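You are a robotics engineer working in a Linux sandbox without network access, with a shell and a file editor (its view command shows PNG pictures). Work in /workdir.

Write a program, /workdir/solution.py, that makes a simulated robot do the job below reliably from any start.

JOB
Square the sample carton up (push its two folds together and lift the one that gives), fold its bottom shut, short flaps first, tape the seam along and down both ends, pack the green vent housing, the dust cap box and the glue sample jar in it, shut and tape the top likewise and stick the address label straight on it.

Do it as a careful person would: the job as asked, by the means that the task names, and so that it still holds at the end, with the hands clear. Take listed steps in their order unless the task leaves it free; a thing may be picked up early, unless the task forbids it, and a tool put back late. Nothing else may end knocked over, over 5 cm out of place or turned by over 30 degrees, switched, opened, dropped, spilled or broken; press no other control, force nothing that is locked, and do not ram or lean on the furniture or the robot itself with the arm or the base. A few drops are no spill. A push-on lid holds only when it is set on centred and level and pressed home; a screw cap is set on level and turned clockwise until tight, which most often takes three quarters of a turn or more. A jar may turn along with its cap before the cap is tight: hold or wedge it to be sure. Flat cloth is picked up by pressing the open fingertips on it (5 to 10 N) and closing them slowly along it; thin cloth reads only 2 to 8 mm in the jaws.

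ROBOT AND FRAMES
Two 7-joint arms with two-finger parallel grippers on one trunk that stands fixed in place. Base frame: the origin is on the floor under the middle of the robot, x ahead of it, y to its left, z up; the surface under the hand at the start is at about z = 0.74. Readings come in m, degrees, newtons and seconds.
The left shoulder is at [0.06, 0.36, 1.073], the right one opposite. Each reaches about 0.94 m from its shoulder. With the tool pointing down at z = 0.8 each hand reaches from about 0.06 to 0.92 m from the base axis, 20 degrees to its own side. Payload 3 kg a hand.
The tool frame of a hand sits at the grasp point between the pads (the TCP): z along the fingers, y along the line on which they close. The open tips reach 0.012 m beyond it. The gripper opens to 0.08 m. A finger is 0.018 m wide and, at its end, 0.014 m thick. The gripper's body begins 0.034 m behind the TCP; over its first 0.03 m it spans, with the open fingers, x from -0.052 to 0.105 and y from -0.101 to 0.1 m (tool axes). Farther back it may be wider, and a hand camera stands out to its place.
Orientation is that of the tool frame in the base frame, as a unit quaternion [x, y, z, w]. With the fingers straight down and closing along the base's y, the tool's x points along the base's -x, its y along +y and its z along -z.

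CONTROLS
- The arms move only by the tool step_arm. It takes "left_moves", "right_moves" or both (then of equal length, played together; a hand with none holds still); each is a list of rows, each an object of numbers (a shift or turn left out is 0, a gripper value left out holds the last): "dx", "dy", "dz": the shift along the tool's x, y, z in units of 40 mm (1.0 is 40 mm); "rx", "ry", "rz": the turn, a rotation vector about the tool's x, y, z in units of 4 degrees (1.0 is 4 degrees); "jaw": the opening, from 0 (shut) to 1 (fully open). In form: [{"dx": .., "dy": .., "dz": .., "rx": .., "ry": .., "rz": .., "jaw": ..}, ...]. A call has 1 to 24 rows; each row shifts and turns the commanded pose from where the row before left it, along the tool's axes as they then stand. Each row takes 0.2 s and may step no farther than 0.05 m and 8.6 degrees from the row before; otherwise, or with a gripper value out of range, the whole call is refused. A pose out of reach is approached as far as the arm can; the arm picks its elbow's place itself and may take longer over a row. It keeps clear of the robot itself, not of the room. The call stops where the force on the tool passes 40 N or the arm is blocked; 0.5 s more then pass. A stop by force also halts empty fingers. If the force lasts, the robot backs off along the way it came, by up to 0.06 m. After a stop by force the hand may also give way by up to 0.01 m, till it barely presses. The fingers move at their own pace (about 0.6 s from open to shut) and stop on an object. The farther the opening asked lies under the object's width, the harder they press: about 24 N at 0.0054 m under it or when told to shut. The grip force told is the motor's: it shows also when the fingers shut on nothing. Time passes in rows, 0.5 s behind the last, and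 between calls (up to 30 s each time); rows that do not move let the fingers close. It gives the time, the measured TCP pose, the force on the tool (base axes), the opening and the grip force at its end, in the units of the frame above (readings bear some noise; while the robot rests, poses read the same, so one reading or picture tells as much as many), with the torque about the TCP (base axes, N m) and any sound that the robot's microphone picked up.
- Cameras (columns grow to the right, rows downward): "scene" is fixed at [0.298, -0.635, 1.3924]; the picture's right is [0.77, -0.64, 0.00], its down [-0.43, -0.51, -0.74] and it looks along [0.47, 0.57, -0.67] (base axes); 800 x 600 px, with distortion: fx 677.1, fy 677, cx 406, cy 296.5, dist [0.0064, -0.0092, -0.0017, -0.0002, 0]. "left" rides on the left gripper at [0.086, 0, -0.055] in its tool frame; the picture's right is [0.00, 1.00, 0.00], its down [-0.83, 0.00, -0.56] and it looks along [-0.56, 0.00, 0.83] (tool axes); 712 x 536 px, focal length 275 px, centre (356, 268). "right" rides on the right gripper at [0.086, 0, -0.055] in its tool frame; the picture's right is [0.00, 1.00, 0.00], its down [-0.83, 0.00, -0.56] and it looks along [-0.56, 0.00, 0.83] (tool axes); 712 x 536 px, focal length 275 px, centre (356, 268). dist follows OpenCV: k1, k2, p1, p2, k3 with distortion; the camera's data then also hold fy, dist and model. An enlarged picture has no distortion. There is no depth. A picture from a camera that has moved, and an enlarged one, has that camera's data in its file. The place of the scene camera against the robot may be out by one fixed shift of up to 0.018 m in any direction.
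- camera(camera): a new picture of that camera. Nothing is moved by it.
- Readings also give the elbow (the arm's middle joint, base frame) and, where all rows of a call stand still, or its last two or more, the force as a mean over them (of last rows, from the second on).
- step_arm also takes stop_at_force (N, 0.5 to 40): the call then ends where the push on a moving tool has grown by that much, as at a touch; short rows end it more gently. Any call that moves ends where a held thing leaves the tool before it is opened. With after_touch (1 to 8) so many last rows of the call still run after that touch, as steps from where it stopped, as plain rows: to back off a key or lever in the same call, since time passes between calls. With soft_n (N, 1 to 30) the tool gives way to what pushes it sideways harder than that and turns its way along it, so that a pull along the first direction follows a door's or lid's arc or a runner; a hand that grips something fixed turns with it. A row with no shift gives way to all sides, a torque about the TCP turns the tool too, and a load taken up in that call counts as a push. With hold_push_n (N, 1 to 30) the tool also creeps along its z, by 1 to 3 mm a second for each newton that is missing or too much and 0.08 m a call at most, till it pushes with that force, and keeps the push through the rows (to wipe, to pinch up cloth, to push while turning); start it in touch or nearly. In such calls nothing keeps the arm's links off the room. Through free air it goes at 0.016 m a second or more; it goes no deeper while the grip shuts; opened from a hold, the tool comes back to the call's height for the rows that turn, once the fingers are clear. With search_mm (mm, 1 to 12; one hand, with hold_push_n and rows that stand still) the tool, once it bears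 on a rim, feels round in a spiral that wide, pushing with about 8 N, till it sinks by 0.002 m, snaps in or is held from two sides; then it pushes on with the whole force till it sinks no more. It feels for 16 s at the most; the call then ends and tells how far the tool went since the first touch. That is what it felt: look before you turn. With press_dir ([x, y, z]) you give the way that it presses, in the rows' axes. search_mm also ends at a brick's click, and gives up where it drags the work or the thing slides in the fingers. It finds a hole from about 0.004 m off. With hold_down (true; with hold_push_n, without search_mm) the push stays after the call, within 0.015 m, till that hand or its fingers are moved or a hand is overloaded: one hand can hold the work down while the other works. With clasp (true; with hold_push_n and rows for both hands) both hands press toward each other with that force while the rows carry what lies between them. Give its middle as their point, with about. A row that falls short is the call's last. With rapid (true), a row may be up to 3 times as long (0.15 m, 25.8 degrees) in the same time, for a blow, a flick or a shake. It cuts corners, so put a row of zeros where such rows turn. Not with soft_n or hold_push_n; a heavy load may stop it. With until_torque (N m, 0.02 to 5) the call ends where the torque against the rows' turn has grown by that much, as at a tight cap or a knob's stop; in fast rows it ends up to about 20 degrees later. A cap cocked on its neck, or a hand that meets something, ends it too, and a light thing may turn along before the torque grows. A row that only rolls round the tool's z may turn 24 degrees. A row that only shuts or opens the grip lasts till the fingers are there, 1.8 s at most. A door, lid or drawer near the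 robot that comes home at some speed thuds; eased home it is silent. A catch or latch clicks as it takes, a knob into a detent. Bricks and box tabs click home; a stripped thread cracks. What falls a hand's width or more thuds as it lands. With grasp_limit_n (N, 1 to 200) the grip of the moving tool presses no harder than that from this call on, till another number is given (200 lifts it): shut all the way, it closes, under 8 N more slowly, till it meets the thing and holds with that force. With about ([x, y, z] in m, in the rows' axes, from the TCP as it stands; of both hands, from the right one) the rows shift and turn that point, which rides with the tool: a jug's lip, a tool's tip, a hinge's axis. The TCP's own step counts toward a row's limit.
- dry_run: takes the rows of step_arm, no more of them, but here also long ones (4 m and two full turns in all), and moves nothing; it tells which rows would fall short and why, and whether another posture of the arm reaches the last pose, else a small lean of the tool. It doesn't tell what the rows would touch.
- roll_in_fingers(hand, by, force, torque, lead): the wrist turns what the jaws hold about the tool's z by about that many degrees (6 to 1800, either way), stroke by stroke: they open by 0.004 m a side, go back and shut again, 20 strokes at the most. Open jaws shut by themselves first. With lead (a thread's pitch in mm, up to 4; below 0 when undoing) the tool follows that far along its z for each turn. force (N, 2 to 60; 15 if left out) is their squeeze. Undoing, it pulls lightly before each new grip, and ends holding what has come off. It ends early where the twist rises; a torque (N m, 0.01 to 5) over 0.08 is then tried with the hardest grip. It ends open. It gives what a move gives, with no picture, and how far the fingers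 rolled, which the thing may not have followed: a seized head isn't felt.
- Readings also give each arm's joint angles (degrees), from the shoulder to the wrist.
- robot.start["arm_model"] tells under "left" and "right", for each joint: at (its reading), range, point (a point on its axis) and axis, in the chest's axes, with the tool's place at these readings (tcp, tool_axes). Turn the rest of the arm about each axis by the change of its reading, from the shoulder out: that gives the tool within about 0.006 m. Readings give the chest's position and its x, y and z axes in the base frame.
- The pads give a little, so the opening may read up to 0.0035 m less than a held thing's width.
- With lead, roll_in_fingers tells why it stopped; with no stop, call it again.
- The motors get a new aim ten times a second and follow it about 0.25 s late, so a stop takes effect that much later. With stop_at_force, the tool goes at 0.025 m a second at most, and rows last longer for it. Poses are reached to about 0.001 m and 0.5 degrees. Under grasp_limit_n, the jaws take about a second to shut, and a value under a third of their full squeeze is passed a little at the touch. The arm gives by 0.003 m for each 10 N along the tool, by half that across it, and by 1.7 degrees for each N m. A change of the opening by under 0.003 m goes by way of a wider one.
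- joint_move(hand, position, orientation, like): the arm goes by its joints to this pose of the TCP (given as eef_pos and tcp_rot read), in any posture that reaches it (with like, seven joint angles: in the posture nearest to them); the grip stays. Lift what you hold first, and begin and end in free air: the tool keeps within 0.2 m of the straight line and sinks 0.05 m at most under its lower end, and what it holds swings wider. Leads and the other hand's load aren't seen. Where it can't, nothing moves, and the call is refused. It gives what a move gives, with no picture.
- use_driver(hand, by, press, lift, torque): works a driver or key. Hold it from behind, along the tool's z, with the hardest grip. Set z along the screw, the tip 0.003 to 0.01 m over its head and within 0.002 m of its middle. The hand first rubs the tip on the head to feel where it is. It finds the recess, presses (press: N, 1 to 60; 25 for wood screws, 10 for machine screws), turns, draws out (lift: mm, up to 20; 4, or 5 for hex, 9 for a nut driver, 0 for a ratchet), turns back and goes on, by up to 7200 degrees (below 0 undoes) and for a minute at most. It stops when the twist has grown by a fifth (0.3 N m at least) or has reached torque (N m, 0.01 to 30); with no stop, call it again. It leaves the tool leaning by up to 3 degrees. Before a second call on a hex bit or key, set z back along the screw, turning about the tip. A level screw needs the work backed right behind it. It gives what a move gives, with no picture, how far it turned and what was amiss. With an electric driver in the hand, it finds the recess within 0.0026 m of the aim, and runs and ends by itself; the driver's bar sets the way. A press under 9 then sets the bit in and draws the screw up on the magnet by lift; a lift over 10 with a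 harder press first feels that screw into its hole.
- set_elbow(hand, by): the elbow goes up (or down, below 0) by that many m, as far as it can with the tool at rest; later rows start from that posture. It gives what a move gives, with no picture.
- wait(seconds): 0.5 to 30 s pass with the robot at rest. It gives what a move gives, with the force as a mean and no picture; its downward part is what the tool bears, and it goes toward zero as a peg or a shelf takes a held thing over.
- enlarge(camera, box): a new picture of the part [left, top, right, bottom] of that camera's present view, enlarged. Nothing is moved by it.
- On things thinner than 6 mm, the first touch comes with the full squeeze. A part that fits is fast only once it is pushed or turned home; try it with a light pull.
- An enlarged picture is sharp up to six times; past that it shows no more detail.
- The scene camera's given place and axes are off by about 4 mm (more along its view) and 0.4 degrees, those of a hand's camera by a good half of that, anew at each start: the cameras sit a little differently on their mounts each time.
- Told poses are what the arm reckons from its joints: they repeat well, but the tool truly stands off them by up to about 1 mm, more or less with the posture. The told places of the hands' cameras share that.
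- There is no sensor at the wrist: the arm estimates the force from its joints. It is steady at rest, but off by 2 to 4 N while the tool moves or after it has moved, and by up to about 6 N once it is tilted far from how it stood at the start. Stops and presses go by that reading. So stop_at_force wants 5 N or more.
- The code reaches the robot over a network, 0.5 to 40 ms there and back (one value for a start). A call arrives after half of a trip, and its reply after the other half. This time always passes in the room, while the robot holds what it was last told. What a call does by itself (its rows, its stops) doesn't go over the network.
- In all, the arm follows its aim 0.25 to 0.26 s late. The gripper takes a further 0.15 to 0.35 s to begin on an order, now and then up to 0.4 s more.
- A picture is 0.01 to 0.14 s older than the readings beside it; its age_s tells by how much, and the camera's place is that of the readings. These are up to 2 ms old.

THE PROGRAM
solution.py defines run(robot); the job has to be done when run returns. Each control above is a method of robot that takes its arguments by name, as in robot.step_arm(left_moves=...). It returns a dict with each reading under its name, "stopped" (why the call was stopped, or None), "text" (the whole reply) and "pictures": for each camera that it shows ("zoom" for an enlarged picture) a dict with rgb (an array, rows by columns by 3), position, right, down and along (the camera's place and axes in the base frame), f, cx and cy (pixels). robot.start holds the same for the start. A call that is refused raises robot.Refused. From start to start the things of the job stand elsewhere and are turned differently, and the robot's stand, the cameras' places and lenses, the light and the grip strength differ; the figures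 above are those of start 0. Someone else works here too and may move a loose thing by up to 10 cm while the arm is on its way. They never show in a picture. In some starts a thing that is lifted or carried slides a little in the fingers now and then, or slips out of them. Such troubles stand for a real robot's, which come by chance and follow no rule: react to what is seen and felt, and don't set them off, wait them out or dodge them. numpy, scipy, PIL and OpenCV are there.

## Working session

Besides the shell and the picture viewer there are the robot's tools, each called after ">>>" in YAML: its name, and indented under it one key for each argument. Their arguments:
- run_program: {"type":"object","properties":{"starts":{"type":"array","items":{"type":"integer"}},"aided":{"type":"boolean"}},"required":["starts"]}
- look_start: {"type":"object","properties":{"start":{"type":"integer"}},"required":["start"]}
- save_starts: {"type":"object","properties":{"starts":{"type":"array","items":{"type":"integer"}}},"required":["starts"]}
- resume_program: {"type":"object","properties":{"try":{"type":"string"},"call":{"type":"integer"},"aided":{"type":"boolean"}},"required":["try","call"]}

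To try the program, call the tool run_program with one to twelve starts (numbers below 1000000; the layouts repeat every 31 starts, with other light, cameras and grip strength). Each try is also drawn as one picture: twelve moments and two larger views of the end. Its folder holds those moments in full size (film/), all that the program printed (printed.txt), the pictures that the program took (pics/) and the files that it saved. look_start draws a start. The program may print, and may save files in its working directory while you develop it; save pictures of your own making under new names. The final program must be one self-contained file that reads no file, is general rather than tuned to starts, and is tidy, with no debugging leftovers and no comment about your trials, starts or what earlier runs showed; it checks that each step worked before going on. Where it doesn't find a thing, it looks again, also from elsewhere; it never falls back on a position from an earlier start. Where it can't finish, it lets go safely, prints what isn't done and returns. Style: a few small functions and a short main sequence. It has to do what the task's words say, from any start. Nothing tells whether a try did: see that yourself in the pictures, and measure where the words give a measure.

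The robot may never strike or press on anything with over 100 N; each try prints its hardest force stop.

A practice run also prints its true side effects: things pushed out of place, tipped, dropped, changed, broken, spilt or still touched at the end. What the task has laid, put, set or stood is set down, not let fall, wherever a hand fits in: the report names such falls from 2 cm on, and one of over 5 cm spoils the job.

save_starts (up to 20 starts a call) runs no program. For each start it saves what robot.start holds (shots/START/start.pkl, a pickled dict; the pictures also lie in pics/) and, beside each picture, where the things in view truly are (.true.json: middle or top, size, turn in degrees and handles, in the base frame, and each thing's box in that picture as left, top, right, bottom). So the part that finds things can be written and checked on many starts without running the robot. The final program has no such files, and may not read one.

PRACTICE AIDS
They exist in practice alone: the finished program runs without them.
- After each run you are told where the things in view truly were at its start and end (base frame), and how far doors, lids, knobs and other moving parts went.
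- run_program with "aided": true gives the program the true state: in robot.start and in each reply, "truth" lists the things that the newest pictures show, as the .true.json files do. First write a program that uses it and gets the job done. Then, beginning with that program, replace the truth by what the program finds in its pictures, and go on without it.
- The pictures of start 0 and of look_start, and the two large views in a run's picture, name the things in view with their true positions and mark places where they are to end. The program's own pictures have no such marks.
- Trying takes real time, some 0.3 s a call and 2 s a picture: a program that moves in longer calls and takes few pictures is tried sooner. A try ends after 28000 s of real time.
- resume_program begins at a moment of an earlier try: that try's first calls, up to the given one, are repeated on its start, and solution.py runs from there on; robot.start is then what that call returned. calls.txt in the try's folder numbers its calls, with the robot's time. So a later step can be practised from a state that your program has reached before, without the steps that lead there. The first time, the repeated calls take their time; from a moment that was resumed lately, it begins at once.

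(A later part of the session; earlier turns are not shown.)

>>> run_program:
  starts: [206,207,210,211,212,213,214,215]
  aided: true

```text
start 206: the program ran to its end; ended at 1161 s after 553 calls; force stops 0; side effects: none; picture: runs/085_start206/film.png
truly, at the start (base frame, m): sample carton middle [0.686, -0.203, 0.742], turned -56.0 degrees; green vent housing middle [0.629, 0.038, 0.755], turned -83.0 degrees; sample carton inside top [0.648, -0.227, 0.823], turned -56.0 degrees; dust cap box middle [0.776, 0.229, 0.758], turned -166.0 degrees; glue sample jar middle [0.708, 0.016, 0.762], turned -12.0 degrees; address label middle [0.79, 0.048, 0.815], turned -91.0 degrees; sample carton left bottom flap middle [0.591, -0.218, 0.748], turned to 0.0 degrees (shut 90.0, open 0.0); sample carton front bottom flap middle [0.61, -0.253, 0.742], turned to 0.0 degrees (shut 90.0, open 0.0); sample carton left wall middle [0.664, -0.169, 0.748], turned to 2.0 degrees (shut 90.0, open 0.0); sample carton back bottom flap middle [0.698, -0.387, 0.751], turned to 0.0 degrees (shut 90.0, open 0.0); sample carton right bottom flap middle [0.723, -0.418, 0.745], turned to -0.0 degrees (shut 90.0, open 0.0); sample carton back wall middle [0.774, -0.336, 0.751], turned to 178.0 degrees (shut 90.0, open 0.0); sample carton left top flap middle [0.736, -0.121, 0.748], turned to 0.0 degrees (shut 90.0, open 0.0); sample carton front top flap middle [0.762, -0.152, 0.742], turned to 0.0 degrees (shut 90.0, open 0.0); label feeder middle [0.816, 0.047, 0.777], turned -91.0 degrees; sample carton right wall middle [0.796, -0.37, 0.745], turned to 2.0 degrees (shut 90.0, open 0.0)
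truly, at the end (base frame, m): sample carton middle [0.615, -0.232, 0.871], turned -19.0 degrees; sample carton inside top [0.641, -0.155, 0.916], turned -19.0 degrees; dust cap box middle [0.776, 0.229, 0.758], turned -166.0 degrees; glue sample jar middle [0.599, 0.308, 0.762], turned 110.0 degrees; address label middle [0.79, 0.048, 0.815], turned -91.0 degrees; sample carton front bottom flap middle [0.628, -0.194, 0.922], turned to 90.1 degrees (shut 90.0, open 0.0); red tape gun middle [0.803, -0.579, 0.769], turned -4.0 degrees; sample carton front top flap middle [0.615, -0.231, 0.78], turned to 1.3 degrees (shut 90.0, open 0.0)
truly, parts that move: sample carton left bottom flap turns from 90 (shut) to 0 (open) degrees: 0 at the start, -7.3 to 143.3 on the way, 90 at the end; sample carton front bottom flap turns from 90 (shut) to 0 (open) degrees: 0 at the start, 0 to 90.3 on the way, 90.1 at the end; sample carton left wall turns from 90 (shut) to 0 (open) degrees: 2 at the start, 2 to 131.2 on the way, 88.2 at the end; sample carton back bottom flap turns from 90 (shut) to 0 (open) degrees: 0 at the start, 0 to 90.3 on the way, 90.3 at the end; sample carton right bottom flap turns from 90 (shut) to 0 (open) degrees: -0 at the start, -7.8 to 150.5 on the way, 90.6 at the end; sample carton back wall turns from 90 (shut) to 0 (open) degrees: 178 at the start, 48.8 to 178 on the way, 91.8 at the end; sample carton left top flap turns from 90 (shut) to 0 (open) degrees: 0 at the start, 0 to 0 on the way, 0 at the end; sample carton front top flap turns from 90 (shut) to 0 (open) degrees: 0 at the start, -0.3 to 2.2 on the way, 1.3 at the end
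Trouble: the tape gun is not in the fingers.
Trouble: injected drop in row 6.
Trouble: the tape gun is not in the fingers.
Trouble: the tape gun is not in the fingers.
Trouble: the tape gun is not in the fingers.

start 207: the program ran to its end; ended at 1204 s after 587 calls; force stops 0; side effects: none; picture: runs/085_start207/film.png
truly, at the start (base frame, m): sample carton middle [0.711, -0.17, 0.742], turned -91.0 degrees; green vent housing middle [0.704, 0.125, 0.755], turned 65.0 degrees; sample carton inside top [0.667, -0.169, 0.823], turned -91.0 degrees; dust cap box middle [0.864, 0.214, 0.758], turned -101.0 degrees; glue sample jar middle [0.586, 0.027, 0.762], turned 15.0 degrees; address label middle [0.883, 0.079, 0.815], turned -88.0 degrees; sample carton back bottom flap middle [0.617, -0.328, 0.751], turned to 0.0 degrees (shut 90.0, open 0.0); sample carton front bottom flap middle [0.62, -0.168, 0.742], turned to 0.0 degrees (shut 90.0, open 0.0); sample carton left bottom flap middle [0.625, -0.128, 0.748], turned to 0.0 degrees (shut 90.0, open 0.0); sample carton right bottom flap middle [0.62, -0.368, 0.745], turned to -0.0 degrees (shut 90.0, open 0.0); sample carton back wall middle [0.708, -0.33, 0.751], turned to 178.0 degrees (shut 90.0, open 0.0); sample carton left wall middle [0.712, -0.13, 0.748], turned to 2.0 degrees (shut 90.0, open 0.0); sample carton right wall middle [0.707, -0.371, 0.745], turned to 2.0 degrees (shut 90.0, open 0.0); sample carton back top flap middle [0.799, -0.332, 0.751], turned to 0.0 degrees (shut 90.0, open 0.0); sample carton front top flap middle [0.803, -0.172, 0.742], turned to 0.0 degrees (shut 90.0, open 0.0); sample carton left top flap middle [0.8, -0.132, 0.748], turned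 to 0.0 degrees (shut 90.0, open 0.0)
truly, at the end (base frame, m): sample carton middle [0.618, -0.216, 0.871], turned -17.0 degrees; green vent housing middle [0.704, 0.125, 0.755], turned 65.0 degrees; dust cap box middle [0.864, 0.214, 0.758], turned -101.0 degrees; glue sample jar middle [0.605, 0.305, 0.762], turned 44.0 degrees; address label middle [0.883, 0.079, 0.815], turned -88.0 degrees; sample carton front bottom flap middle [0.628, -0.185, 0.946], turned to 53.3 degrees (shut 90.0, open 0.0); red tape gun middle [0.824, -0.588, 0.769], turned 22.0 degrees
truly, parts that move: sample carton back bottom flap turns from 90 (shut) to 0 (open) degrees: 0 at the start, 0 to 90.3 on the way, 53.3 at the end; sample carton front bottom flap turns from 90 (shut) to 0 (open) degrees: 0 at the start, 0 to 90.3 on the way, 53.3 at the end; sample carton left bottom flap turns from 90 (shut) to 0 (open) degrees: 0 at the start, -7.5 to 144.5 on the way, 90 at the end; sample carton right bottom flap turns from 90 (shut) to 0 (open) degrees: -0 at the start, -7.6 to 146.3 on the way, 90 at the end; sample carton back wall turns from 90 (shut) to 0 (open) degrees: 178 at the start, 49.4 to 178 on the way, 92.4 at the end; sample carton left wall turns from 90 (shut) to 0 (open) degrees: 2 at the start, 2 to 130.6 on the way, 87.6 at the end; sample carton right wall turns from 90 (shut) to 0 (open) degrees: 2 at the start, 2 to 130.6 on the way, 87.6 at the end; sample carton back top flap turns from 90 (shut) to 0 (open) degrees: 0 at the start, 0 to 3.9 on the way, 3.7 at the end
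Trouble: the tape gun is not in the fingers.
Trouble: the tape gun is not in the fingers.
Trouble: stopped in row 24 (right hand): the held thing left the tool; the commanded pose is now the measured one.
Trouble: the tape gun is not in the fingers.
Trouble: the tape gun is not in the fingers.
Trouble: the tape gun is not in the fingers.

start 210: the program ran to its end; ended at 1076 s after 515 calls; force stops 2, the hardest at 44 N; side effects: none; picture: runs/085_start210/film.png
truly, at the start (base frame, m): sample carton middle [0.73, -0.19, 0.742], turned -90.0 degrees; green vent housing middle [0.592, 0.094, 0.755], turned -78.0 degrees; sample carton inside top [0.685, -0.19, 0.823], turned -90.0 degrees; dust cap box middle [0.675, 0.155, 0.758], turned 88.0 degrees; glue sample jar middle [0.715, -0.04, 0.762], turned 175.0 degrees; address label middle [0.86, 0.06, 0.815], turned -90.0 degrees; sample carton back bottom flap middle [0.639, -0.35, 0.751], turned to 0.0 degrees (shut 90.0, open 0.0); sample carton right bottom flap middle [0.643, -0.39, 0.745], turned to -0.0 degrees (shut 90.0, open 0.0); sample carton back wall middle [0.73, -0.35, 0.751], turned to 178.0 degrees (shut 90.0, open 0.0); sample carton front bottom flap middle [0.639, -0.19, 0.742], turned to 0.0 degrees (shut 90.0, open 0.0); sample carton right wall middle [0.73, -0.39, 0.745], turned to 2.0 degrees (shut 90.0, open 0.0); sample carton left bottom flap middle [0.643, -0.15, 0.748], turned to 0.0 degrees (shut 90.0, open 0.0); sample carton left wall middle [0.73, -0.15, 0.748], turned to 2.0 degrees (shut 90.0, open 0.0); sample carton back top flap middle [0.821, -0.35, 0.751], turned to 0.0 degrees (shut 90.0, open 0.0); sample carton right top flap middle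 [0.817, -0.39, 0.745], turned to -0.0 degrees (shut 90.0, open 0.0); sample carton front top flap middle [0.821, -0.19, 0.742], turned to 0.0 degrees (shut 90.0, open 0.0)
truly, at the end (base frame, m): sample carton middle [0.62, -0.233, 0.871], turned -18.0 degrees; green vent housing middle [0.724, 0.303, 0.755], turned -60.0 degrees; sample carton inside top [0.645, -0.155, 0.916], turned -18.0 degrees; dust cap box middle [0.675, 0.155, 0.758], turned 88.0 degrees; glue sample jar middle [0.604, 0.302, 0.762], turned -130.0 degrees; address label middle [0.86, 0.06, 0.815], turned -90.0 degrees; red tape gun middle [0.753, -0.609, 0.769], turned 13.0 degrees; sample carton front bottom flap middle [0.633, -0.194, 0.922], turned to 90.1 degrees (shut 90.0, open 0.0); sample carton front top flap middle [0.621, -0.232, 0.78], turned to 1.1 degrees (shut 90.0, open 0.0)
truly, parts that move: sample carton back bottom flap turns from 90 (shut) to 0 (open) degrees: 0 at the start, 0 to 90.3 on the way, 90.3 at the end; sample carton right bottom flap turns from 90 (shut) to 0 (open) degrees: -0 at the start, -7.9 to 148.4 on the way, 90 at the end; sample carton back wall turns from 90 (shut) to 0 (open) degrees: 178 at the start, 48.7 to 178 on the way, 92.4 at the end; sample carton front bottom flap turns from 90 (shut) to 0 (open) degrees: 0 at the start, 0 to 90.3 on the way, 90.1 at the end; sample carton right wall turns from 90 (shut) to 0 (open) degrees: 2 at the start, 2 to 131.3 on the way, 87.6 at the end; sample carton left bottom flap turns from 90 (shut) to 0 (open) degrees: 0 at the start, -7.5 to 144.1 on the way, 90 at the end; sample carton left wall turns from 90 (shut) to 0 (open) degrees: 2 at the start, 2 to 131.3 on the way, 87.6 at the end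; sample carton back top flap turns from 90 (shut) to 0 (open) degrees: 0 at the start, -0.2 to 4.1 on the way, 0.7 at the end
Trouble: stopped in row 5 (right hand): the force on the tool passed its limit at 44 N (the readings are from after the stop); the commanded pose is now the measured one.
Trouble: the tape gun is not in the fingers.
Trouble: injected drop in row 11.
Trouble: the tape gun is not in the fingers.

start 211: the program ran to its end; ended at 1238 s after 580 calls; force stops 3, the hardest at 40 N; side effects: none; picture: runs/085_start211/film.png
truly, at the start (base frame, m): sample carton middle [0.73, -0.19, 0.742], turned -90.0 degrees; green vent housing middle [0.714, 0.025, 0.755], turned 146.0 degrees; sample carton inside top [0.685, -0.19, 0.823], turned -90.0 degrees; dust cap box middle [0.627, 0.182, 0.758], turned 64.0 degrees; glue sample jar middle [0.729, 0.125, 0.762], turned -124.0 degrees; address label middle [0.86, 0.06, 0.815], turned -90.0 degrees; sample carton back bottom flap middle [0.639, -0.35, 0.751], turned to 0.0 degrees (shut 90.0, open 0.0); sample carton front bottom flap middle [0.639, -0.19, 0.742], turned to 0.0 degrees (shut 90.0, open 0.0); sample carton right bottom flap middle [0.642, -0.39, 0.745], turned to -0.0 degrees (shut 90.0, open 0.0); sample carton left bottom flap middle [0.643, -0.15, 0.748], turned to 0.0 degrees (shut 90.0, open 0.0); sample carton back wall middle [0.73, -0.35, 0.751], turned to 178.0 degrees (shut 90.0, open 0.0); sample carton right wall middle [0.73, -0.391, 0.745], turned to 2.0 degrees (shut 90.0, open 0.0); sample carton left wall middle [0.73, -0.15, 0.748], turned to 2.0 degrees (shut 90.0, open 0.0); sample carton back top flap middle [0.821, -0.35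, 0.751], turned to 0.0 degrees (shut 90.0, open 0.0); sample carton front top flap middle [0.821, -0.19, 0.742], turned to 0.0 degrees (shut 90.0, open 0.0); sample carton right top flap middle [0.817, -0.39, 0.745], turned to -0.0 degrees (shut 90.0, open 0.0)
truly, at the end (base frame, m): sample carton middle [0.638, -0.199, 0.871], turned -11.0 degrees; green vent housing middle [0.604, 0.3, 0.755], turned 60.0 degrees; sample carton inside top [0.654, -0.119, 0.916], turned -11.0 degrees; dust cap box middle [0.627, 0.182, 0.758], turned 64.0 degrees; glue sample jar middle [0.729, 0.125, 0.762], turned -124.0 degrees; address label middle [0.86, 0.06, 0.815], turned -90.0 degrees; red tape gun middle [0.753, -0.609, 0.769], turned 12.0 degrees; sample carton front bottom flap middle [0.646, -0.159, 0.922], turned to 90.1 degrees (shut 90.0, open 0.0)
truly, parts that move: sample carton back bottom flap turns from 90 (shut) to 0 (open) degrees: 0 at the start, 0 to 90.3 on the way, 90.3 at the end; sample carton front bottom flap turns from 90 (shut) to 0 (open) degrees: 0 at the start, 0 to 90.3 on the way, 90.1 at the end; sample carton right bottom flap turns from 90 (shut) to 0 (open) degrees: -0 at the start, -7.7 to 148.1 on the way, 90 at the end; sample carton left bottom flap turns from 90 (shut) to 0 (open) degrees: 0 at the start, -7.4 to 145.6 on the way, 90 at the end; sample carton back wall turns from 90 (shut) to 0 (open) degrees: 178 at the start, 48.3 to 178 on the way, 91.9 at the end; sample carton right wall turns from 90 (shut) to 0 (open) degrees: 2 at the start, 2 to 131.7 on the way, 88.1 at the end; sample carton left wall turns from 90 (shut) to 0 (open) degrees: 2 at the start, 2 to 131.7 on the way, 88.1 at the end; sample carton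 back top flap turns from 90 (shut) to 0 (open) degrees: 0 at the start, -0.9 to 4.2 on the way, -0.4 at the end
Trouble: the tape gun is not in the fingers.
Trouble: injected drop in row 6.
Trouble: stopped in row 5 (right hand): the force on the tool passed its limit at 40 N (the readings are from after the stop); the commanded pose is now the measured one.
Trouble: stopped in row 6 (right hand): the force on the tool passed its limit at 40 N (the readings are from after the stop); the commanded pose is now the measured one.
Trouble: the tape gun is not in the fingers.
Trouble: the tape gun is not in the fingers.

start 212: the program ran to its end; ended at 1648 s after 781 calls; force stops 1, the hardest at 40 N; side effects: none; picture: runs/085_start212/film.png
truly, at the start (base frame, m): sample carton middle [0.668, -0.241, 0.742], turned -80.0 degrees; green vent housing middle [0.616, 0.032, 0.755], turned 141.0 degrees; sample carton inside top [0.624, -0.249, 0.823], turned -80.0 degrees; dust cap box middle [0.746, -0.035, 0.758], turned -104.0 degrees; glue sample jar middle [0.8, 0.193, 0.762], turned 162.0 degrees; address label middle [0.855, 0.072, 0.815], turned -115.0 degrees; sample carton front bottom flap middle [0.578, -0.257, 0.742], turned to 0.0 degrees (shut 90.0, open 0.0); sample carton left bottom flap middle [0.575, -0.217, 0.748], turned to 0.0 degrees (shut 90.0, open 0.0); label feeder middle [0.878, 0.061, 0.777], turned -115.0 degrees; sample carton back bottom flap middle [0.606, -0.414, 0.751], turned to 0.0 degrees (shut 90.0, open 0.0); sample carton right bottom flap middle [0.617, -0.453, 0.745], turned to -0.0 degrees (shut 90.0, open 0.0); sample carton left wall middle [0.661, -0.201, 0.748], turned to 2.0 degrees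 (shut 90.0, open 0.0); sample carton back wall middle [0.696, -0.398, 0.751], turned to 178.0 degrees (shut 90.0, open 0.0); sample carton right wall middle [0.703, -0.438, 0.745], turned to 2.0 degrees (shut 90.0, open 0.0); sample carton left top flap middle [0.747, -0.186, 0.748], turned to 0.0 degrees (shut 90.0, open 0.0); sample carton front top flap middle [0.758, -0.225, 0.742], turned to 0.0 degrees (shut 90.0, open 0.0)
truly, at the end (base frame, m): sample carton middle [0.62, -0.229, 0.871], turned -17.0 degrees; green vent housing middle [0.603, 0.253, 0.755], turned 120.0 degrees; sample carton inside top [0.643, -0.151, 0.916], turned -17.0 degrees; dust cap box middle [0.629, 0.114, 0.758], turned -150.0 degrees; glue sample jar middle [0.8, 0.193, 0.762], turned 162.0 degrees; address label middle [0.855, 0.072, 0.815], turned -115.0 degrees; red tape gun middle [0.774, -0.627, 0.769], turned 35.0 degrees; sample carton front bottom flap middle [0.631, -0.19, 0.922], turned to 90.0 degrees (shut 90.0, open 0.0); sample carton front top flap middle [0.62, -0.229, 0.78], turned to 1.1 degrees (shut 90.0, open 0.0)
truly, parts that move: sample carton front bottom flap turns from 90 (shut) to 0 (open) degrees: 0 at the start, -1.5 to 90.3 on the way, 90 at the end; sample carton left bottom flap turns from 90 (shut) to 0 (open) degrees: 0 at the start, -7.5 to 147.7 on the way, 90 at the end; sample carton back bottom flap turns from 90 (shut) to 0 (open) degrees: 0 at the start, -1.5 to 90.3 on the way, 90.3 at the end; sample carton right bottom flap turns from 90 (shut) to 0 (open) degrees: -0 at the start, -8 to 148.2 on the way, 90 at the end; sample carton left wall turns from 90 (shut) to 0 (open) degrees: 2 at the start, 2 to 130.7 on the way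, 87.6 at the end; sample carton back wall turns from 90 (shut) to 0 (open) degrees: 178 at the start, 49.3 to 178 on the way, 92.4 at the end; sample carton right wall turns from 90 (shut) to 0 (open) degrees: 2 at the start, 2 to 130.7 on the way, 87.6 at the end; sample carton left top flap turns from 90 (shut) to 0 (open) degrees: 0 at the start, 0 to 0 on the way, 0 at the end
Trouble: the tape gun is not in the fingers.
Trouble: could not lay the tape gun ready.
Trouble: injected drop in row 4.
Trouble: stopped in row 16 (right hand): the force on the tool passed its limit at 40 N (the readings are from after the stop); the commanded pose is now the measured one.
Trouble: stopped in row 16 (right hand): the held thing left the tool; the commanded pose is now the measured one.
Trouble: the tape gun is not in the fingers.
Trouble: stopped in row 24 (right hand): the held thing left the tool; the commanded pose is now the measured one.
Trouble: the tape gun is not in the fingers.

start 213: the program ran to its end; ended at 924 s after 452 calls; force stops 0; side effects: none; picture: runs/085_start213/film.png
truly, at the start (base frame, m): sample carton middle [0.727, -0.139, 0.742], turned -76.0 degrees; green vent housing middle [0.62, 0.228, 0.755], turned -23.0 degrees; sample carton inside top [0.684, -0.15, 0.823], turned -76.0 degrees; dust cap box middle [0.791, 0.248, 0.758], turned -162.0 degrees; glue sample jar middle [0.744, 0.099, 0.762], turned -59.0 degrees; address label middle [0.868, 0.117, 0.815], turned -95.0 degrees; sample carton back bottom flap middle [0.676, -0.316, 0.751], turned to 0.0 degrees (shut 90.0, open 0.0); sample carton front bottom flap middle [0.638, -0.161, 0.742], turned to 0.0 degrees (shut 90.0, open 0.0); sample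 carton left bottom flap middle [0.632, -0.121, 0.748], turned to 0.0 degrees (shut 90.0, open 0.0); sample carton back wall middle [0.765, -0.295, 0.751], turned to 178.0 degrees (shut 90.0, open 0.0); sample carton right bottom flap middle [0.69, -0.354, 0.745], turned to -0.0 degrees (shut 90.0, open 0.0); sample carton left wall middle [0.717, -0.1, 0.748], turned to 2.0 degrees (shut 90.0, open 0.0); sample carton right wall middle [0.775, -0.334, 0.745], turned to 2.0 degrees (shut 90.0, open 0.0); sample carton back top flap middle [0.854, -0.273, 0.751], turned to 0.0 degrees (shut 90.0, open 0.0); sample carton front top flap middle [0.816, -0.118, 0.742], turned to 0.0 degrees (shut 90.0, open 0.0); sample carton left top flap middle [0.802, -0.08, 0.748], turned to 0.0 degrees (shut 90.0, open 0.0)
truly, at the end (base frame, m): sample carton middle [0.622, -0.241, 0.871], turned -16.0 degrees; green vent housing middle [0.62, 0.228, 0.755], turned -23.0 degrees; sample carton inside top [0.645, -0.163, 0.916], turned -16.0 degrees; glue sample jar middle [0.744, 0.099, 0.762], turned -59.0 degrees; address label middle [0.868, 0.117, 0.815], turned -95.0 degrees; sample carton front bottom flap middle [0.634, -0.202, 0.922], turned to 90.2 degrees (shut 90.0, open 0.0); sample carton front top flap middle [0.622, -0.241, 0.78], turned to 0.2 degrees (shut 90.0, open 0.0); sample carton left bottom flap middle [0.57, -0.142, 0.918], turned to 89.9 degrees (shut 90.0, open 0.0)
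truly, parts that move: sample carton back bottom flap turns from 90 (shut) to 0 (open) degrees: 0 at the start, -1.5 to 90.3 on the way, 90.2 at the end; sample carton front bottom flap turns from 90 (shut) to 0 (open) degrees: 0 at the start, -1.5 to 90.3 on the way, 90.2 at the end; sample carton left bottom flap turns from 90 (shut) to 0 (open) degrees: 0 at the start, -7.6 to 148.4 on the way, 89.9 at the end; sample carton back wall turns from 90 (shut) to 0 (open) degrees: 178 at the start, 49.1 to 178 on the way, 92.3 at the end; sample carton right bottom flap turns from 90 (shut) to 0 (open) degrees: -0 at the start, -7.7 to 146.4 on the way, 89.9 at the end; sample carton left wall turns from 90 (shut) to 0 (open) degrees: 2 at the start, 2 to 130.9 on the way, 87.7 at the end; sample carton right wall turns from 90 (shut) to 0 (open) degrees: 2 at the start, 2 to 130.9 on the way, 87.7 at the end; sample carton back top flap turns from 90 (shut) to 0 (open) degrees: 0 at the start, -1.1 to 1.8 on the way, 1.4 at the end
Trouble: injected drop in row 10.
Trouble: the tape gun is not in the fingers.
Trouble: the tape gun is not in the fingers.
Trouble: stopped in row 6 (right hand): the arm was blocked (forearm on something outside); the commanded pose is now the measured one.
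Trouble: stopped in row 6 (right hand): the arm was blocked (forearm on something outside); the commanded pose is now the measured one.
Trouble: stopped in row 5 (right hand): the arm was blocked (forearm on something outside); the commanded pose is now the measured one.
Stopped: put gun back does not work. Not done: tape the bottom.

start 214: the program ran to its end; ended at 1105 s after 541 calls; force stops 0; side effects: none; picture: runs/085_start214/film.png
truly, at the start (base frame, m): sample carton middle [0.734, -0.118, 0.742], turned -114.0 degrees; green vent housing middle [0.59, 0.176, 0.755], turned -65.0 degrees; sample carton inside top [0.693, -0.1, 0.823], turned -114.0 degrees; dust cap box middle [0.773, 0.232, 0.758], turned -130.0 degrees; glue sample jar middle [0.728, 0.092, 0.762], turned 31.0 degrees; address label middle [0.891, 0.18, 0.815], turned -89.0 degrees; sample carton back bottom flap middle [0.585, -0.226, 0.751], turned to 0.0 degrees (shut 90.0, open 0.0); sample carton back wall middle [0.668, -0.264, 0.751], turned to 178.0 degrees (shut 90.0, open 0.0); sample carton front bottom flap middle [0.65, -0.081, 0.742], turned to 0.0 degrees (shut 90.0, open 0.0); sample carton back top flap middle [0.751, -0.301, 0.751], turned to 0.0 degrees (shut 90.0, open 0.0); sample carton left bottom flap middle [0.67, -0.046, 0.748], turned to 0.0 degrees (shut 90.0, open 0.0); sample carton left wall middle [0.75, -0.082, 0.748], turned to 2.0 degrees (shut 90.0, open 0.0)
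truly, at the end (base frame, m): sample carton middle [0.617, -0.239, 0.871], turned -17.0 degrees; sample carton inside top [0.641, -0.161, 0.916], turned -17.0 degrees; dust cap box middle [0.773, 0.232, 0.758], turned -130.0 degrees; address label middle [0.891, 0.18, 0.815], turned -89.0 degrees; sample carton front bottom flap middle [0.629, -0.201, 0.922], turned to 90.1 degrees (shut 90.0, open 0.0); sample carton front top flap middle [0.617, -0.239, 0.78], turned to 1.3 degrees (shut 90.0, open 0.0); red tape gun middle [0.811, -0.441, 0.769], turned 6.0 degrees; sample carton left bottom flap middle [0.566, -0.139, 0.918], turned to 90.0 degrees (shut 90.0, open 0.0); sample carton right bottom flap middle [0.721, -0.185, 0.918], turned to 90.0 degrees (shut 90.0, open 0.0)
truly, parts that move: sample carton back bottom flap turns from 90 (shut) to 0 (open) degrees: 0 at the start, -1.5 to 90.3 on the way, 90.3 at the end; sample carton back wall turns from 90 (shut) to 0 (open) degrees: 178 at the start, 48.2 to 178 on the way, 91.7 at the end; sample carton front bottom flap turns from 90 (shut) to 0 (open) degrees: 0 at the start, -1.5 to 90.3 on the way, 90.1 at the end; sample carton back top flap turns from 90 (shut) to 0 (open) degrees: 0 at the start, -0.6 to 2.1 on the way, 0.2 at the end; sample carton left bottom flap turns from 90 (shut) to 0 (open) degrees: 0 at the start, -7.9 to 144.3 on the way, 90 at the end; sample carton left wall turns from 90 (shut) to 0 (open) degrees: 2 at the start, 2 to 131.8 on the way, 88.3 at the end; sample carton front top flap turns from 90 (shut) to 0 (open) degrees: 0 at the start, 0 to 2.3 on the way, 1.3 at the end; sample carton left top flap turns from 90 (shut) to 0 (open) degrees: 0 at the start, 0 to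 0 on the way, 0 at the end
Trouble: injected drop in row 14.
Trouble: the tape gun is not in the fingers.
Trouble: the tape gun is not in the fingers.
Trouble: the tape gun is not in the fingers.
Trouble: the tape gun is not in the fingers.
Trouble: a pose is out of reach.

start 215: the program ran to its end; ended at 951 s after 460 calls; force stops 0; side effects: none; picture: runs/085_start215/film.png
truly, at the start (base frame, m): sample carton middle [0.73, -0.19, 0.742], turned -90.0 degrees; green vent housing middle [0.6, 0.033, 0.755], turned -121.0 degrees; sample carton inside top [0.685, -0.19, 0.823], turned -90.0 degrees; dust cap box middle [0.728, 0.184, 0.758], turned 125.0 degrees; glue sample jar middle [0.607, 0.162, 0.762], turned -89.0 degrees; address label middle [0.86, 0.06, 0.815], turned -90.0 degrees; sample carton back bottom flap middle [0.639, -0.35, 0.751], turned to 0.0 degrees (shut 90.0, open 0.0); sample carton front bottom flap middle [0.639, -0.19, 0.742], turned to 0.0 degrees (shut 90.0, open 0.0); sample carton right bottom flap middle [0.643, -0.39, 0.745], turned to -0.0 degrees (shut 90.0, open 0.0); sample carton left bottom flap middle [0.643, -0.15, 0.748], turned to 0.0 degrees (shut 90.0, open 0.0); sample carton back wall middle [0.73, -0.35, 0.751], turned to 178.0 degrees (shut 90.0, open 0.0); sample carton right wall middle [0.73, -0.39, 0.745], turned to 2.0 degrees (shut 90.0, open 0.0); sample carton left wall middle [0.73, -0.15, 0.748], turned to 2.0 degrees (shut 90.0, open 0.0); sample carton back top flap middle [0.821, -0.35, 0.751], turned to 0.0 degrees (shut 90.0, open 0.0); label feeder middle [0.886, 0.06, 0.777], turned -90.0 degrees; sample carton right top flap middle [0.817, -0.39, 0.745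], turned to -0.0 degrees (shut 90.0, open 0.0)
truly, at the end (base frame, m): sample carton middle [0.618, -0.238, 0.871], turned -19.0 degrees; green vent housing middle [0.603, 0.305, 0.755], turned -60.0 degrees; sample carton inside top [0.644, -0.16, 0.916], turned -19.0 degrees; dust cap box middle [0.728, 0.184, 0.758], turned 125.0 degrees; glue sample jar middle [0.607, 0.162, 0.762], turned -89.0 degrees; address label middle [0.86, 0.06, 0.815], turned -90.0 degrees; sample carton front bottom flap middle [0.631, -0.199, 0.922], turned to 90.1 degrees (shut 90.0, open 0.0); sample carton front top flap middle [0.619, -0.237, 0.78], turned to 1.2 degrees (shut 90.0, open 0.0); sample carton right bottom flap middle [0.723, -0.186, 0.918], turned to 90.1 degrees (shut 90.0, open 0.0)
truly, parts that move: sample carton back bottom flap turns from 90 (shut) to 0 (open) degrees: 0 at the start, 0 to 90.3 on the way, 90.3 at the end; sample carton front bottom flap turns from 90 (shut) to 0 (open) degrees: 0 at the start, 0 to 90.3 on the way, 90.1 at the end; sample carton right bottom flap turns from 90 (shut) to 0 (open) degrees: -0 at the start, -7.7 to 147.9 on the way, 90.1 at the end; sample carton left bottom flap turns from 90 (shut) to 0 (open) degrees: 0 at the start, -7.8 to 147.5 on the way, 90 at the end; sample carton back wall turns from 90 (shut) to 0 (open) degrees: 178 at the start, 48.3 to 178 on the way, 90.9 at the end; sample carton right wall turns from 90 (shut) to 0 (open) degrees: 2 at the start, 2 to 131.7 on the way, 89.1 at the end; sample carton left wall turns from 90 (shut) to 0 (open) degrees: 2 at the start, 2 to 131.7 on the way, 89.1 at the end; sample carton back top flap turns from 90 (shut) to 0 (open) degrees: 0 at the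 start, -0.3 to 1.7 on the way, 0.3 at the end
Trouble: injected drop in row 15.
Trouble: the tape gun is not in the fingers.
Trouble: the tape gun is not in the fingers.
Trouble: the tape gun is not in the fingers.
Trouble: the tape gun is not to be seen.
Trouble: a pose is out of reach.
Trouble: a pose is out of reach.
Stopped: put gun back does not work. Not done: tape the bottom.
```

```bash
cd /workdir && ./gd 085 | sed 's/carton-off [^ ]* //g; s/(right hand): //g; s/the force on the tool passed its limit at//g' | cut -c1-420; echo; grep -h -A1 "turn_gun<" runs/085*/log.txt | grep "grip<turn_gun" | sed 's/.*R\[/R[/; s/ q(.*g\[/ g[/; s/ q(.*//'
```

```text
206#90 s[23 (u 822,-514,-145 t176) draw (u 636,-579,-142 t180) turn (N 731,-573,-9 t0)
206#184 p[18 (o 632,-405,-178 t90) draw (u 646,-435,178 t176) draw (u 627,-557,179 t176) turn (N 726,-572,-11 t0) (N 727,-570,-13 t0)
206#352 s[27 (u 697,-499,166 t176) draw (u 624,-553,167 t176) turn (N 725,-572,-8 t0)
206#448 s[39 (N 834,-262,-120 t0) draw (N 644,-591,-121 t0) turn (N 716,-568,-9 t0)
207#72 p[23 (o 789,-387,166 t90) draw (o 750,-546,172 t90) topple (N 766,-424,165 t0) draw (N 622,-550,167 t0) turn (N 714,-567,-10 t0)
207#198 s[31 (o 882,-369,-178 t90) draw (u 879,-443,179 t176) draw (u 628,-560,-172 t176) turn !#282 the held thing left the tool (N 759,-463,150 t0) draw (N 627,-540,150 t0) turn (N 712,-565,-9 t0) (N 712,-563,-9 t0)
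207#386 s[10 (u 745,-311,14 t176) draw (u 692,-540,13 t175) turn (N 727,-572,-8 t0)
207#482 s[39 (N 905,-325,115 t0) draw (N 644,-517,135 t0) turn (N 713,-567,-9 t0)
210#80 s[17 !#99  44 N (o 629,-336,160 t90) draw (o 557,-534,167 t90) topple (N 589,-399,132 t0) draw (N 631,-530,134 t0) turn (N 710,-567,-10 t0)
210#210 s[26 (N 779,-300,-129 t0) draw (N 634,-589,-129 t0) turn (N 716,-566,-8 t0)
210#308 p[23 (N 769,-337,-38 t0) draw (N 694,-580,-39 t0)
210#409 s[39 (N 923,-280,121 t0) draw (N 640,-520,133 t0) turn (N 712,-567,-10 t0)
211#69 s[16 (o 690,-332,-160 t90) draw (u 687,-396,176 t176) draw (u 628,-557,177 t176) turn (N 730,-572,-9 t0)
211#182 p[18 (o 621,-395,-98 t90) topple (u 769,-409,-60 t176) draw !#270  40 N (u 768,-407,-61 t176) draw !#296  40 N (u 772,-417,-60 t176) draw (u 671,-576,-61 t176) turn (N 720,-570,-8 t0)
211#377 s[35 (N 832,-253,-152 t0) draw (N 624,-576,-146 t0) turn (N 712,-568,-9 t0)
211#475 s[44 (u 937,-315,114 t176) draw (u 650,-524,122 t176) turn (N 720,-573,-7 t0)
212#80 s[24 (o 867,-382,132 t90) draw (o 863,-392,135 t90) draw (o 863,-390,134 t90) draw (o 861,-391,136 t90) draw (o 870,-446,118 t90) topple (o 779,-494,147 t90) topple (u 730,-639,-173 t176) draw (u 631,-577,-173 t176) turn !#254 could not lay the tape gun ready (N 729,-574,-10 t0)
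212#292 p[16 (o 634,-372,162 t90) draw !#368  40 N (o 641,-456,171 t90) draw (u 623,-599,-177 t176) turn !#410 the held thing left the tool (u 637,-606,-179 t176) draw (u 625,-568,-179 t176) turn (N 728,-573,-8 t0)
212#482 s[23 (N 897,-304,95 t0) draw (N 893,-420,104 t0) draw (N 666,-512,113 t0) turn !#568 the held thing left the tool (u 736,-565,64 t176) draw (u 672,-531,64 t176) turn (N 728,-573,-8 t0)
212#644 s[39 (o 846,-322,-171 t90) draw (o 832,-543,-167 t90) topple (N 823,-410,170 t0) draw (N 621,-555,173 t0) turn (N 716,-568,-9 t0)
213#56 s[18
213#95 p[10 (N 778,-361,174 t0) draw (N 620,-534,-176 t0) turn (N 714,-568,-9 t0)
213#233 s[24 (u 745,-446,-160 t176) draw (u 627,-575,-159 t176) turn (N 729,-574,-10 t0)
213#345 s[43 (o 918,-287,-161 t90) draw !#396 the arm was blocked (forearm on something outs (o 918,-286,-161 t90) draw !#418 the arm was blocked (forearm on something outs (o 918,-286,-161 t90) draw !#440 the arm was blocked (forearm on something outs FAILED
214#91 p[26 (N 654,-416,-54 t0) draw (N 685,-592,-54 t0) (N 836,-455,24 t0)
214#221 s[40 (N 787,-470,-1 t0) draw (N 719,-543,2 t0)
214#297 s[21 (o 779,-386,155 t90) draw (u 748,-522,119 t176) draw (u 642,-527,119 t176) turn (N 728,-573,-11 t0)
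214#409 s[43 (u 917,-421,150 t176) draw !#458 a pose is out of reach (u 711,-540,162 t176) draw (u 648,-552,162 t176) turn (N 725,-574,-9 t0)
215#70 p[27 (N 687,-474,-42 t0)
215#152 s[24 (u 863,-386,-178 t176) draw (u 619,-566,-176 t176) turn (N 726,-573,-10 t0)
215#252 s[18 (u 589,-387,148 t176) draw (u 626,-541,149 t176) turn (N 726,-574,-10 t0)
215#345 s[41 (o 909,-316,-177 t90) draw (LOST 950,-523,802 909,-316,-177 t90) !#403 the tape gun is not to be seen (o 924,-555,-132 t90) topple !#426 a pose is out of reach (o 922,-557,-133 t90) topple !#448 a pose is out of reach FAILED

R[718,-550,1078] e-2,-2,-1 F-2,-2,-4 o21.9 g[693,-547,928 -145 97]
R[724,-585,1080] e0,1,1 F0,-1,-5 o21.9 g[718,-568,930 -180 98]
R[714,-600,1078] e2,1,-1 F0,-1,-3 o21.9 g[712,-582,930 169 97]
R[657,-519,1079] e0,-1,0 F2,0,-4 o22.1 g[667,-536,939 -121 86]
R[720,-547,1079] e-2,0,0 F1,0,-6 o21.8 g[706,-560,944 165 84]
R[735,-572,1045] e0,0,0 F1,1,-1 o0.0 g[796,-474,769 150 0]
R[719,-562,1078] e0,1,-1 F1,0,-6 o21.8 g[701,-571,944 151 84]
R[707,-509,1078] e1,1,-2 F0,0,-6 o21.8 g[709,-525,925 15 94]
R[721,-556,1080] e1,-1,1 F1,-1,-6 o21.8 g[701,-559,946 133 83]
R[705,-568,1079] e0,1,0 F1,0,-6 o21.8 g[687,-575,944 135 85]
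R[661,-514,1080] e0,0,1 F1,0,-6 o21.8 g[668,-532,942 -132 84]
R[713,-559,1077] e0,1,-2 F0,-1,-5 o21.8 g[694,-563,942 130 85]
R[724,-588,1080] e-1,0,1 F-2,0,-4 o21.9 g[719,-571,929 180 98]
R[689,-556,1078] e-1,-1,-1 F1,-1,-4 o21.9 g[676,-569,932 -62 98]
R[680,-506,1078] e-1,-1,-1 F1,1,-6 o21.9 g[679,-526,941 -149 84]
R[663,-597,1080] e0,-1,1 F1,0,-5 o21.9 g[674,-579,935 120 99]
R[732,-591,1079] e1,-1,0 F2,0,-4 o21.8 g[723,-575,928 -170 98]
R[754,-619,933] e0,0,-1 F0,1,-1 o0.0 g[665,-613,767 -179 176]
R[724,-592,1078] e0,1,-1 F0,3,-5 o21.8 g[725,-575,928 -175 95]
R[721,-571,1036] e0,0,0 F0,3,-1 o0.0 g[714,-589,767 64 176]
R[643,-530,1079] e0,0,0 F1,2,-6 o21.8 g[655,-543,926 72 93]
R[722,-541,1079] e0,0,0 F1,2,-5 o21.8 g[711,-557,941 171 85]
R[714,-502,1080] e-2,0,1 F-1,0,-6 o22.0 g[701,-519,944 -179 83]
R[724,-567,1079] e0,0,0 F-2,1,-6 o22.0 g[706,-555,927 -159 100]
R[652,-599,1080] e1,0,0 F1,0,-4 o21.8 g[668,-593,931 122 94]
R[731,-605,1079] e0,1,0 F0,-2,-4 o21.8 g[730,-587,928 165 98]
R[718,-587,1079] e0,-1,0 F1,1,-6 o21.9 g[712,-570,929 -175 97]
R[689,-611,1078] e0,0,0 F0,-1,-6 o22.1 g[695,-594,931 151 96]
```

```bash
cd /workdir && D=runs/085_start207 Q='s/zzz//' ./lg 72 125 | sed 's/; the commanded.*//; s/ q([^)]*)//; s/ c\[[^]]*\]//' | cut -c1-170 | grep -v "rise\|open "; grep -n "RESULT\|cover\|DROPS" runs/085_start207/log.txt | head -20
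```

```text
#72 174s fold_long_flaps L[687,-45,1025] e0,0,-1 F0,2,-1 R[603,-275,1026] e0,-1,0 F1,2,-1 q(-4,0,10,127,17,48,15) | w88 b88,88,46,45 t?,-0,1,1
== tape the bottom (call 72)
   DROPS
#73 178s travel L[591,-47,1196] e-1,0,0 F0,2,0 R[592,-275,1196] e0,-1,0 F1,0,-1 q(-1,-10,5,113,16,69,-66) | w88 b88,88,46,45 t0,?,1,1
   see carton 0.53 off 1,3,1.3
   see carton 0.63 off 1,3,1.2
#76 182s travel R[520,-560,1060] e0,0,-1 F1,1,0 | w88 b88,88,46,45 t0,?,1,1
#77 184s travel L[582,-138,1023] e0,0,0 F-1,1,0 | w88 b88,88,46,45 t0,?,1,1
#78 185s hold_down L[582,-137,984] e0,0,1 F1,1,0 | w88 b88,88,46,45 t0,?,1,1
#79 188s hold_down L[582,-139,938] e0,-1,12 F0,1,20 o78.2 | w88 b90,90,90,90 t0,?,1,1
#80 191s travel R[794,-621,930] e0,0,-1 F1,0,0 | w88 b90,90,90,90 t0,?,2,0 g[827,-596,769 20 0]
   see tape gun 0.85 at 859,-574,21 err 2,2,1
#82 193s travel R[796,-624,821] e-1,0,0 F1,0,-2 | w88 b90,90,90,90 t0,?,1,1 g[827,-596,769 20 0]
   see tape gun 0.76 at 859,-575,20 err 1,1,-0
#84 194s take_gun R[796,-625,806] e0,0,0 F0,0,-2 o54.7 | w88 b90,90,90,90 t0,?,1,1 g[827,-596,769 20 0]
#85 196s lower_to R[797,-625,771] e0,0,0 F-1,2,-1 o54.7 | w88 b90,90,90,90 t0,?,1,1 g[827,-596,769 20 0]
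#86 198s grip R[797,-625,771] e0,0,0 F0,0,2 o21.8 | w88 b90,90,90,90 t0,?,1,1 g[827,-595,769 21 0]
#87 199s take_gun R[796,-625,820] e-1,-1,-1 F0,0,-6 o21.8 | w88 b90,90,90,90 t0,?,1,1 g[826,-595,818 21 0]
#88 204s straighten_gun R[718,-378,1075] e0,-1,0 F2,-1,-2 o0.0 | w88 b90,90,90,90 t0,?,1,1
   TROUBLE the tape gun is not in the fingers
#93 214s travel L[520,519,1056] e0,-1,-4 F0,2,1 | w88 b89,89,53,53 t?,-0,1,? g[838,-399,789 167 90]
   JOINT_MOVE 94 left -11,-10,-8,131,-2,59,-63
#95 221s travel R[519,-560,1060] e-1,0,0 F1,0,-2 o20.1 | w? b89,89,53,? t?,?,1,? g[838,-399,789 167 90]
#96 224s travel L[590,-45,1196] e1,0,-1 F0,-1,0 R[590,-272,1196] e0,0,0 F1,1,0 q(3,-10,2,114,15,68,-65) | w88 b89,89,53,53 t0,?,1,1
   see carton 0.64 off 0,0,0.1
   see carton 0.58 off 0,0,0.2
#99 229s travel L[520,520,1060] e0,0,0 F2,0,1 | w88 b89,89,53,53 t0,?,1,?
#100 231s travel R[518,-560,1059] e-2,0,-1 F1,0,0 | w? b89,89,53,? t?,?,1,? g[838,-399,789 167 90]
#101 233s travel R[732,-584,1016] e1,0,1 F-1,0,-1 | w88 b?,89,53,? t?,?,1,? g[838,-399,789 167 90]
#103 234s travel R[732,-425,1014] e0,0,-2 F1,-1,-1 | w88 b89,89,53,53 t?,-0,1,? g[838,-399,789 167 90]
#105 238s travel R[773,-343,1009] e0,0,0 F1,2,-1 | w88 b89,89,53,53 t?,-0,1,? g[838,-399,789 167 90]
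#107 241s travel R[799,-330,1009] e0,-1,0 F1,-1,-4 | w88 b89,89,53,53 t?,-0,1,1 g[838,-399,789 167 90]
   FALLEN tape gun True on its side at 789,-387,740,166 true 838,-399,789,167 tilt 90
#109 244s travel L[521,520,1060] e1,0,0 F-1,0,1 | w88 b89,89,53,53 t?,-0,1,1 g[838,-399,789 167 90]
#110 246s travel R[789,-387,911] e0,0,1 F0,-1,-2 o0.0 | w88 b89,89,53,53 t?,-0,1,1 g[838,-399,789 167 90]
   ! 111 slide stopped in row 19 (right hand): the force on the tool changed by as much as was asked
#111 251s slide R[789,-387,859] e0,0,0 F0,1,0 o0.0 | w88 b89,89,53,53 t?,-0,1,1 g[837,-398,789 168 90]
#112 254s travel L[627,-85,1023] e1,0,0 F-1,2,2 | w88 b89,89,53,53 t?,-0,1,? g[838,-398,789 168 90]
#113 255s hold_down L[626,-84,984] e0,0,0 F0,2,1 | w88 b89,89,53,53 t?,-0,?,1 g[838,-398,789 168 90]
#114 258s hold_down L[626,-85,938] e0,-1,12 F-3,2,23 | w88 b90,90,53,90 t0,?,?,3 g[838,-398,789 168 90]
#116 265s slide R[748,-546,865] e-1,-1,0 F0,0,-3 o0.0 | w88 b90,90,53,90 t0,?,?,3 g[799,-554,789 172 90]
#117 267s slide R[749,-546,934] e0,-1,-1 F0,1,0 | w88 b90,90,53,90 t0,?,?,3 g[799,-554,789 172 90]
#118 271s travel L[520,521,1059] e0,1,-1 F0,0,0 | w88 b?,89,53,53 t?,-0,0,? g[799,-554,789 172 90]
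#119 274s travel R[519,-560,1057] e-1,0,-3 F0,1,-2 | w? b?,?,53,? t?,?,0,? g[799,-554,789 172 90]
#120 276s travel R[731,-585,1016] e-1,0,0 F1,0,0 | w88 b?,89,53,? t?,?,0,? g[799,-554,789 172 90]
#122 278s travel R[732,-425,1016] e0,-1,0 F1,0,-1 | w88 b89,89,53,53 t?,-0,0,? g[799,-554,789 172 90]
#124 283s travel R[736,-498,1009] e0,0,0 F-1,0,-1 | w88 b89,89,53,53 t?,-0,0,? g[799,-554,789 172 90]
75:   DROPS {'put_gun_back': [23]}
180:   RESULT the tape gun is not in the fingers
187:   DROPS {'straighten_gun': [31]}
350:   RESULT injected drop in row 8
357:   DROPS {'straighten_gun': [10]}
437:   RESULT injected drop in row 10
444:   DROPS {'straighten_gun': [39]}
527:   RESULT injected drop in row 1
```

```bash
cd /workdir; mkdir -p bak/085 && cp -r src bak/085/; cat dev/x_drop.py; sed -n '/^def find_inside/,$p' src/b_see.py; cat sm
```

```text
_ch = choose
def choose(arms, bench):
    rng = np.random.default_rng(int(abs(arms.left.aim[0, 3]) * 1e4) + int(arms.robot.start["pictures"]["left"]["rgb"].sum() % 1000))
    DROPS.update(straighten_gun=[int(rng.integers(3, 28)) + 55 * int(rng.integers(2))], carry_in=[int(rng.integers(5, 70)), int(rng.integers(5, 70))])
    log("   DROPS", DROPS); _ch(arms, bench)
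def find_inside(bench, name, hand):
    """Tells whether a good is seen in the open carton."""
    floor = transform(WORK, lattice((-0.06, -0.1, LID), (0.06, 0.1 if name == HOUSING else 0.035, LID), 0.008))
    for towards in (50, 90, 10):
        view = look_at(hand, WORK @ at(z=0.03), towards, 0.3, 5)
        score, pose = max((locate([view], name, lie, floor) for lie in lies(name)), key=lambda sighting: min(sighting[0], LIKELY))
        if score > POSSIBLE and is_inside(pose):
            bench[name] = pose
            return True
    return False


def is_inside(pose):
    return all(abs(relative(WORK, pose)[:2, 3]) < (HALF_WIDTH, HALF_LENGTH))


def short_flap_angle(hand, crease):
    """How far the short flap under the hand is bent inward; edges beyond its own belong to what lies below it."""
    angles = sweep(0, 120, 2)
    edges = mirrored(wire((HALF_WIDTH - 0.003, 0, 0), (HALF_WIDTH - 0.003, 0, FLAP), (0, 0, FLAP)), 0)
    flaps = np.array([transform(crease @ at(y=hand.side * HALF_LENGTH) @ rx(hand.side * angle), edges) for angle in angles])
    scores = hand.look().edge_along(flaps[:, :, 0], flaps[:, :, 1], 2).mean(1)
    return angles[scores >= 0.75 * scores.max()].max(initial=0)


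def tape_cover(views, lid):
    """The shares of the seam and of the two ends that are seen under tape from these ends."""
    def cover(view, points):
        return view.sample(view.colours["orange"], transform(lid, points)[None])

    seam = lattice((-0.016, 0.005 - HALF_LENGTH, 0), (0.016, HALF_LENGTH - 0.005, 0), 0.004)
    end = lattice((-0.016, HALF_LENGTH + 0.003, -0.054), (0.016, HALF_LENGTH + 0.003, -0.006), 0.004)
    left, right = views
    return np.maximum(cover(left, seam), cover(right, seam)).mean(), cover(left, end).mean(), cover(right, end * (1, -1, 1)).mean()


def check_tape(arms, lid):
    def before_end(side):
        hand = arms.left if side > 0 else arms.right
        return hand.within_reach(viewpoint(transform(lid, (0, side * HALF_LENGTH, -LID)), -20 if side > 0 else 125, 0.2, 48))

    arms.travel(before_end, (), lid[2, 3] + 0.094, jaw=OPEN)
    require(min(tape_cover([hand.look() for hand in arms.hands], lid)) > 0.85, "the tape does not cover the seam and both ends")


def label_on_feeder(hand, label):
    view = hand.look()
    return view.sample(view.colours["white"], transform(label, lattice((-0.01, -0.03, 0), (0.05, 0.03, 0)))[None]).mean() > 0.4


def check_label(hand, label):
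    hand.travel(viewpoint(label[:3, 3], 70, 0.2), TABLE + 0.2, jaw=OPEN)
    score, pose = locate([hand.look()], LABEL, None, transform(label, lattice((-0.08, -0.05, -FEEDER_HEIGHT), (0.08, 0.05, -FEEDER_HEIGHT), 0.008)))
    require(score > POSSIBLE and abs(wrap(heading(pose) - heading(label), 180)) < 8, "the label does not lie straight on the carton")


#!/usr/bin/env python3
# sm RUN : one-screen summary of each try of that run
import sys, glob, re
for D in sorted(glob.glob(f'/workdir/runs/{sys.argv[1]}*')):
    L = open(D + '/log.txt').read().split('\n') if glob.glob(D + '/log.txt') else []; n = ''; out = []; big = (0, '')
    for l in L:
        if l.startswith('#'):
            n = l.split()[0]
            for f in re.findall(r' F(-?\d+),(-?\d+),(-?\d+)', l): big = max(big, (round(sum(int(x) ** 2 for x in f) ** .5), n + l.split()[2].split('<')[0]))
        m = re.match(r'   see (.*?) (\d\.\d\d) (.*)', l)
        if m:
            e = re.search(r'(?:err|off) (-?\d+),(-?\d+)', l)
            if float(m[2]) < .68 or e and max(abs(int(e[1])), abs(int(e[2]))) > 5: out.append(n + l[2:])
        elif re.search(r'TROUBLE|FALLEN|NOT INSIDE|JOINT|FAILED|CRASH|Error|see flap ([0-7]\d?|8[01])\.|see tape (?!100,100,100)', l) or l.startswith('   !') and not re.search(r'heard: (rip(, )?|snap)+$', l): out.append(n + ' ' + l.strip()[:170])
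    print(D.split('/')[-1], 'calls', n, 'grip', re.findall(r' g (\d+)', '\n'.join(L))[:1], 'maxF', big, 'snaps', re.findall(r'! (\d+ \w+).*snap', '\n'.join(L)), open(D + '/printed.txt').read()[:300])
    for o in out[:14]: print('   ', o)
```

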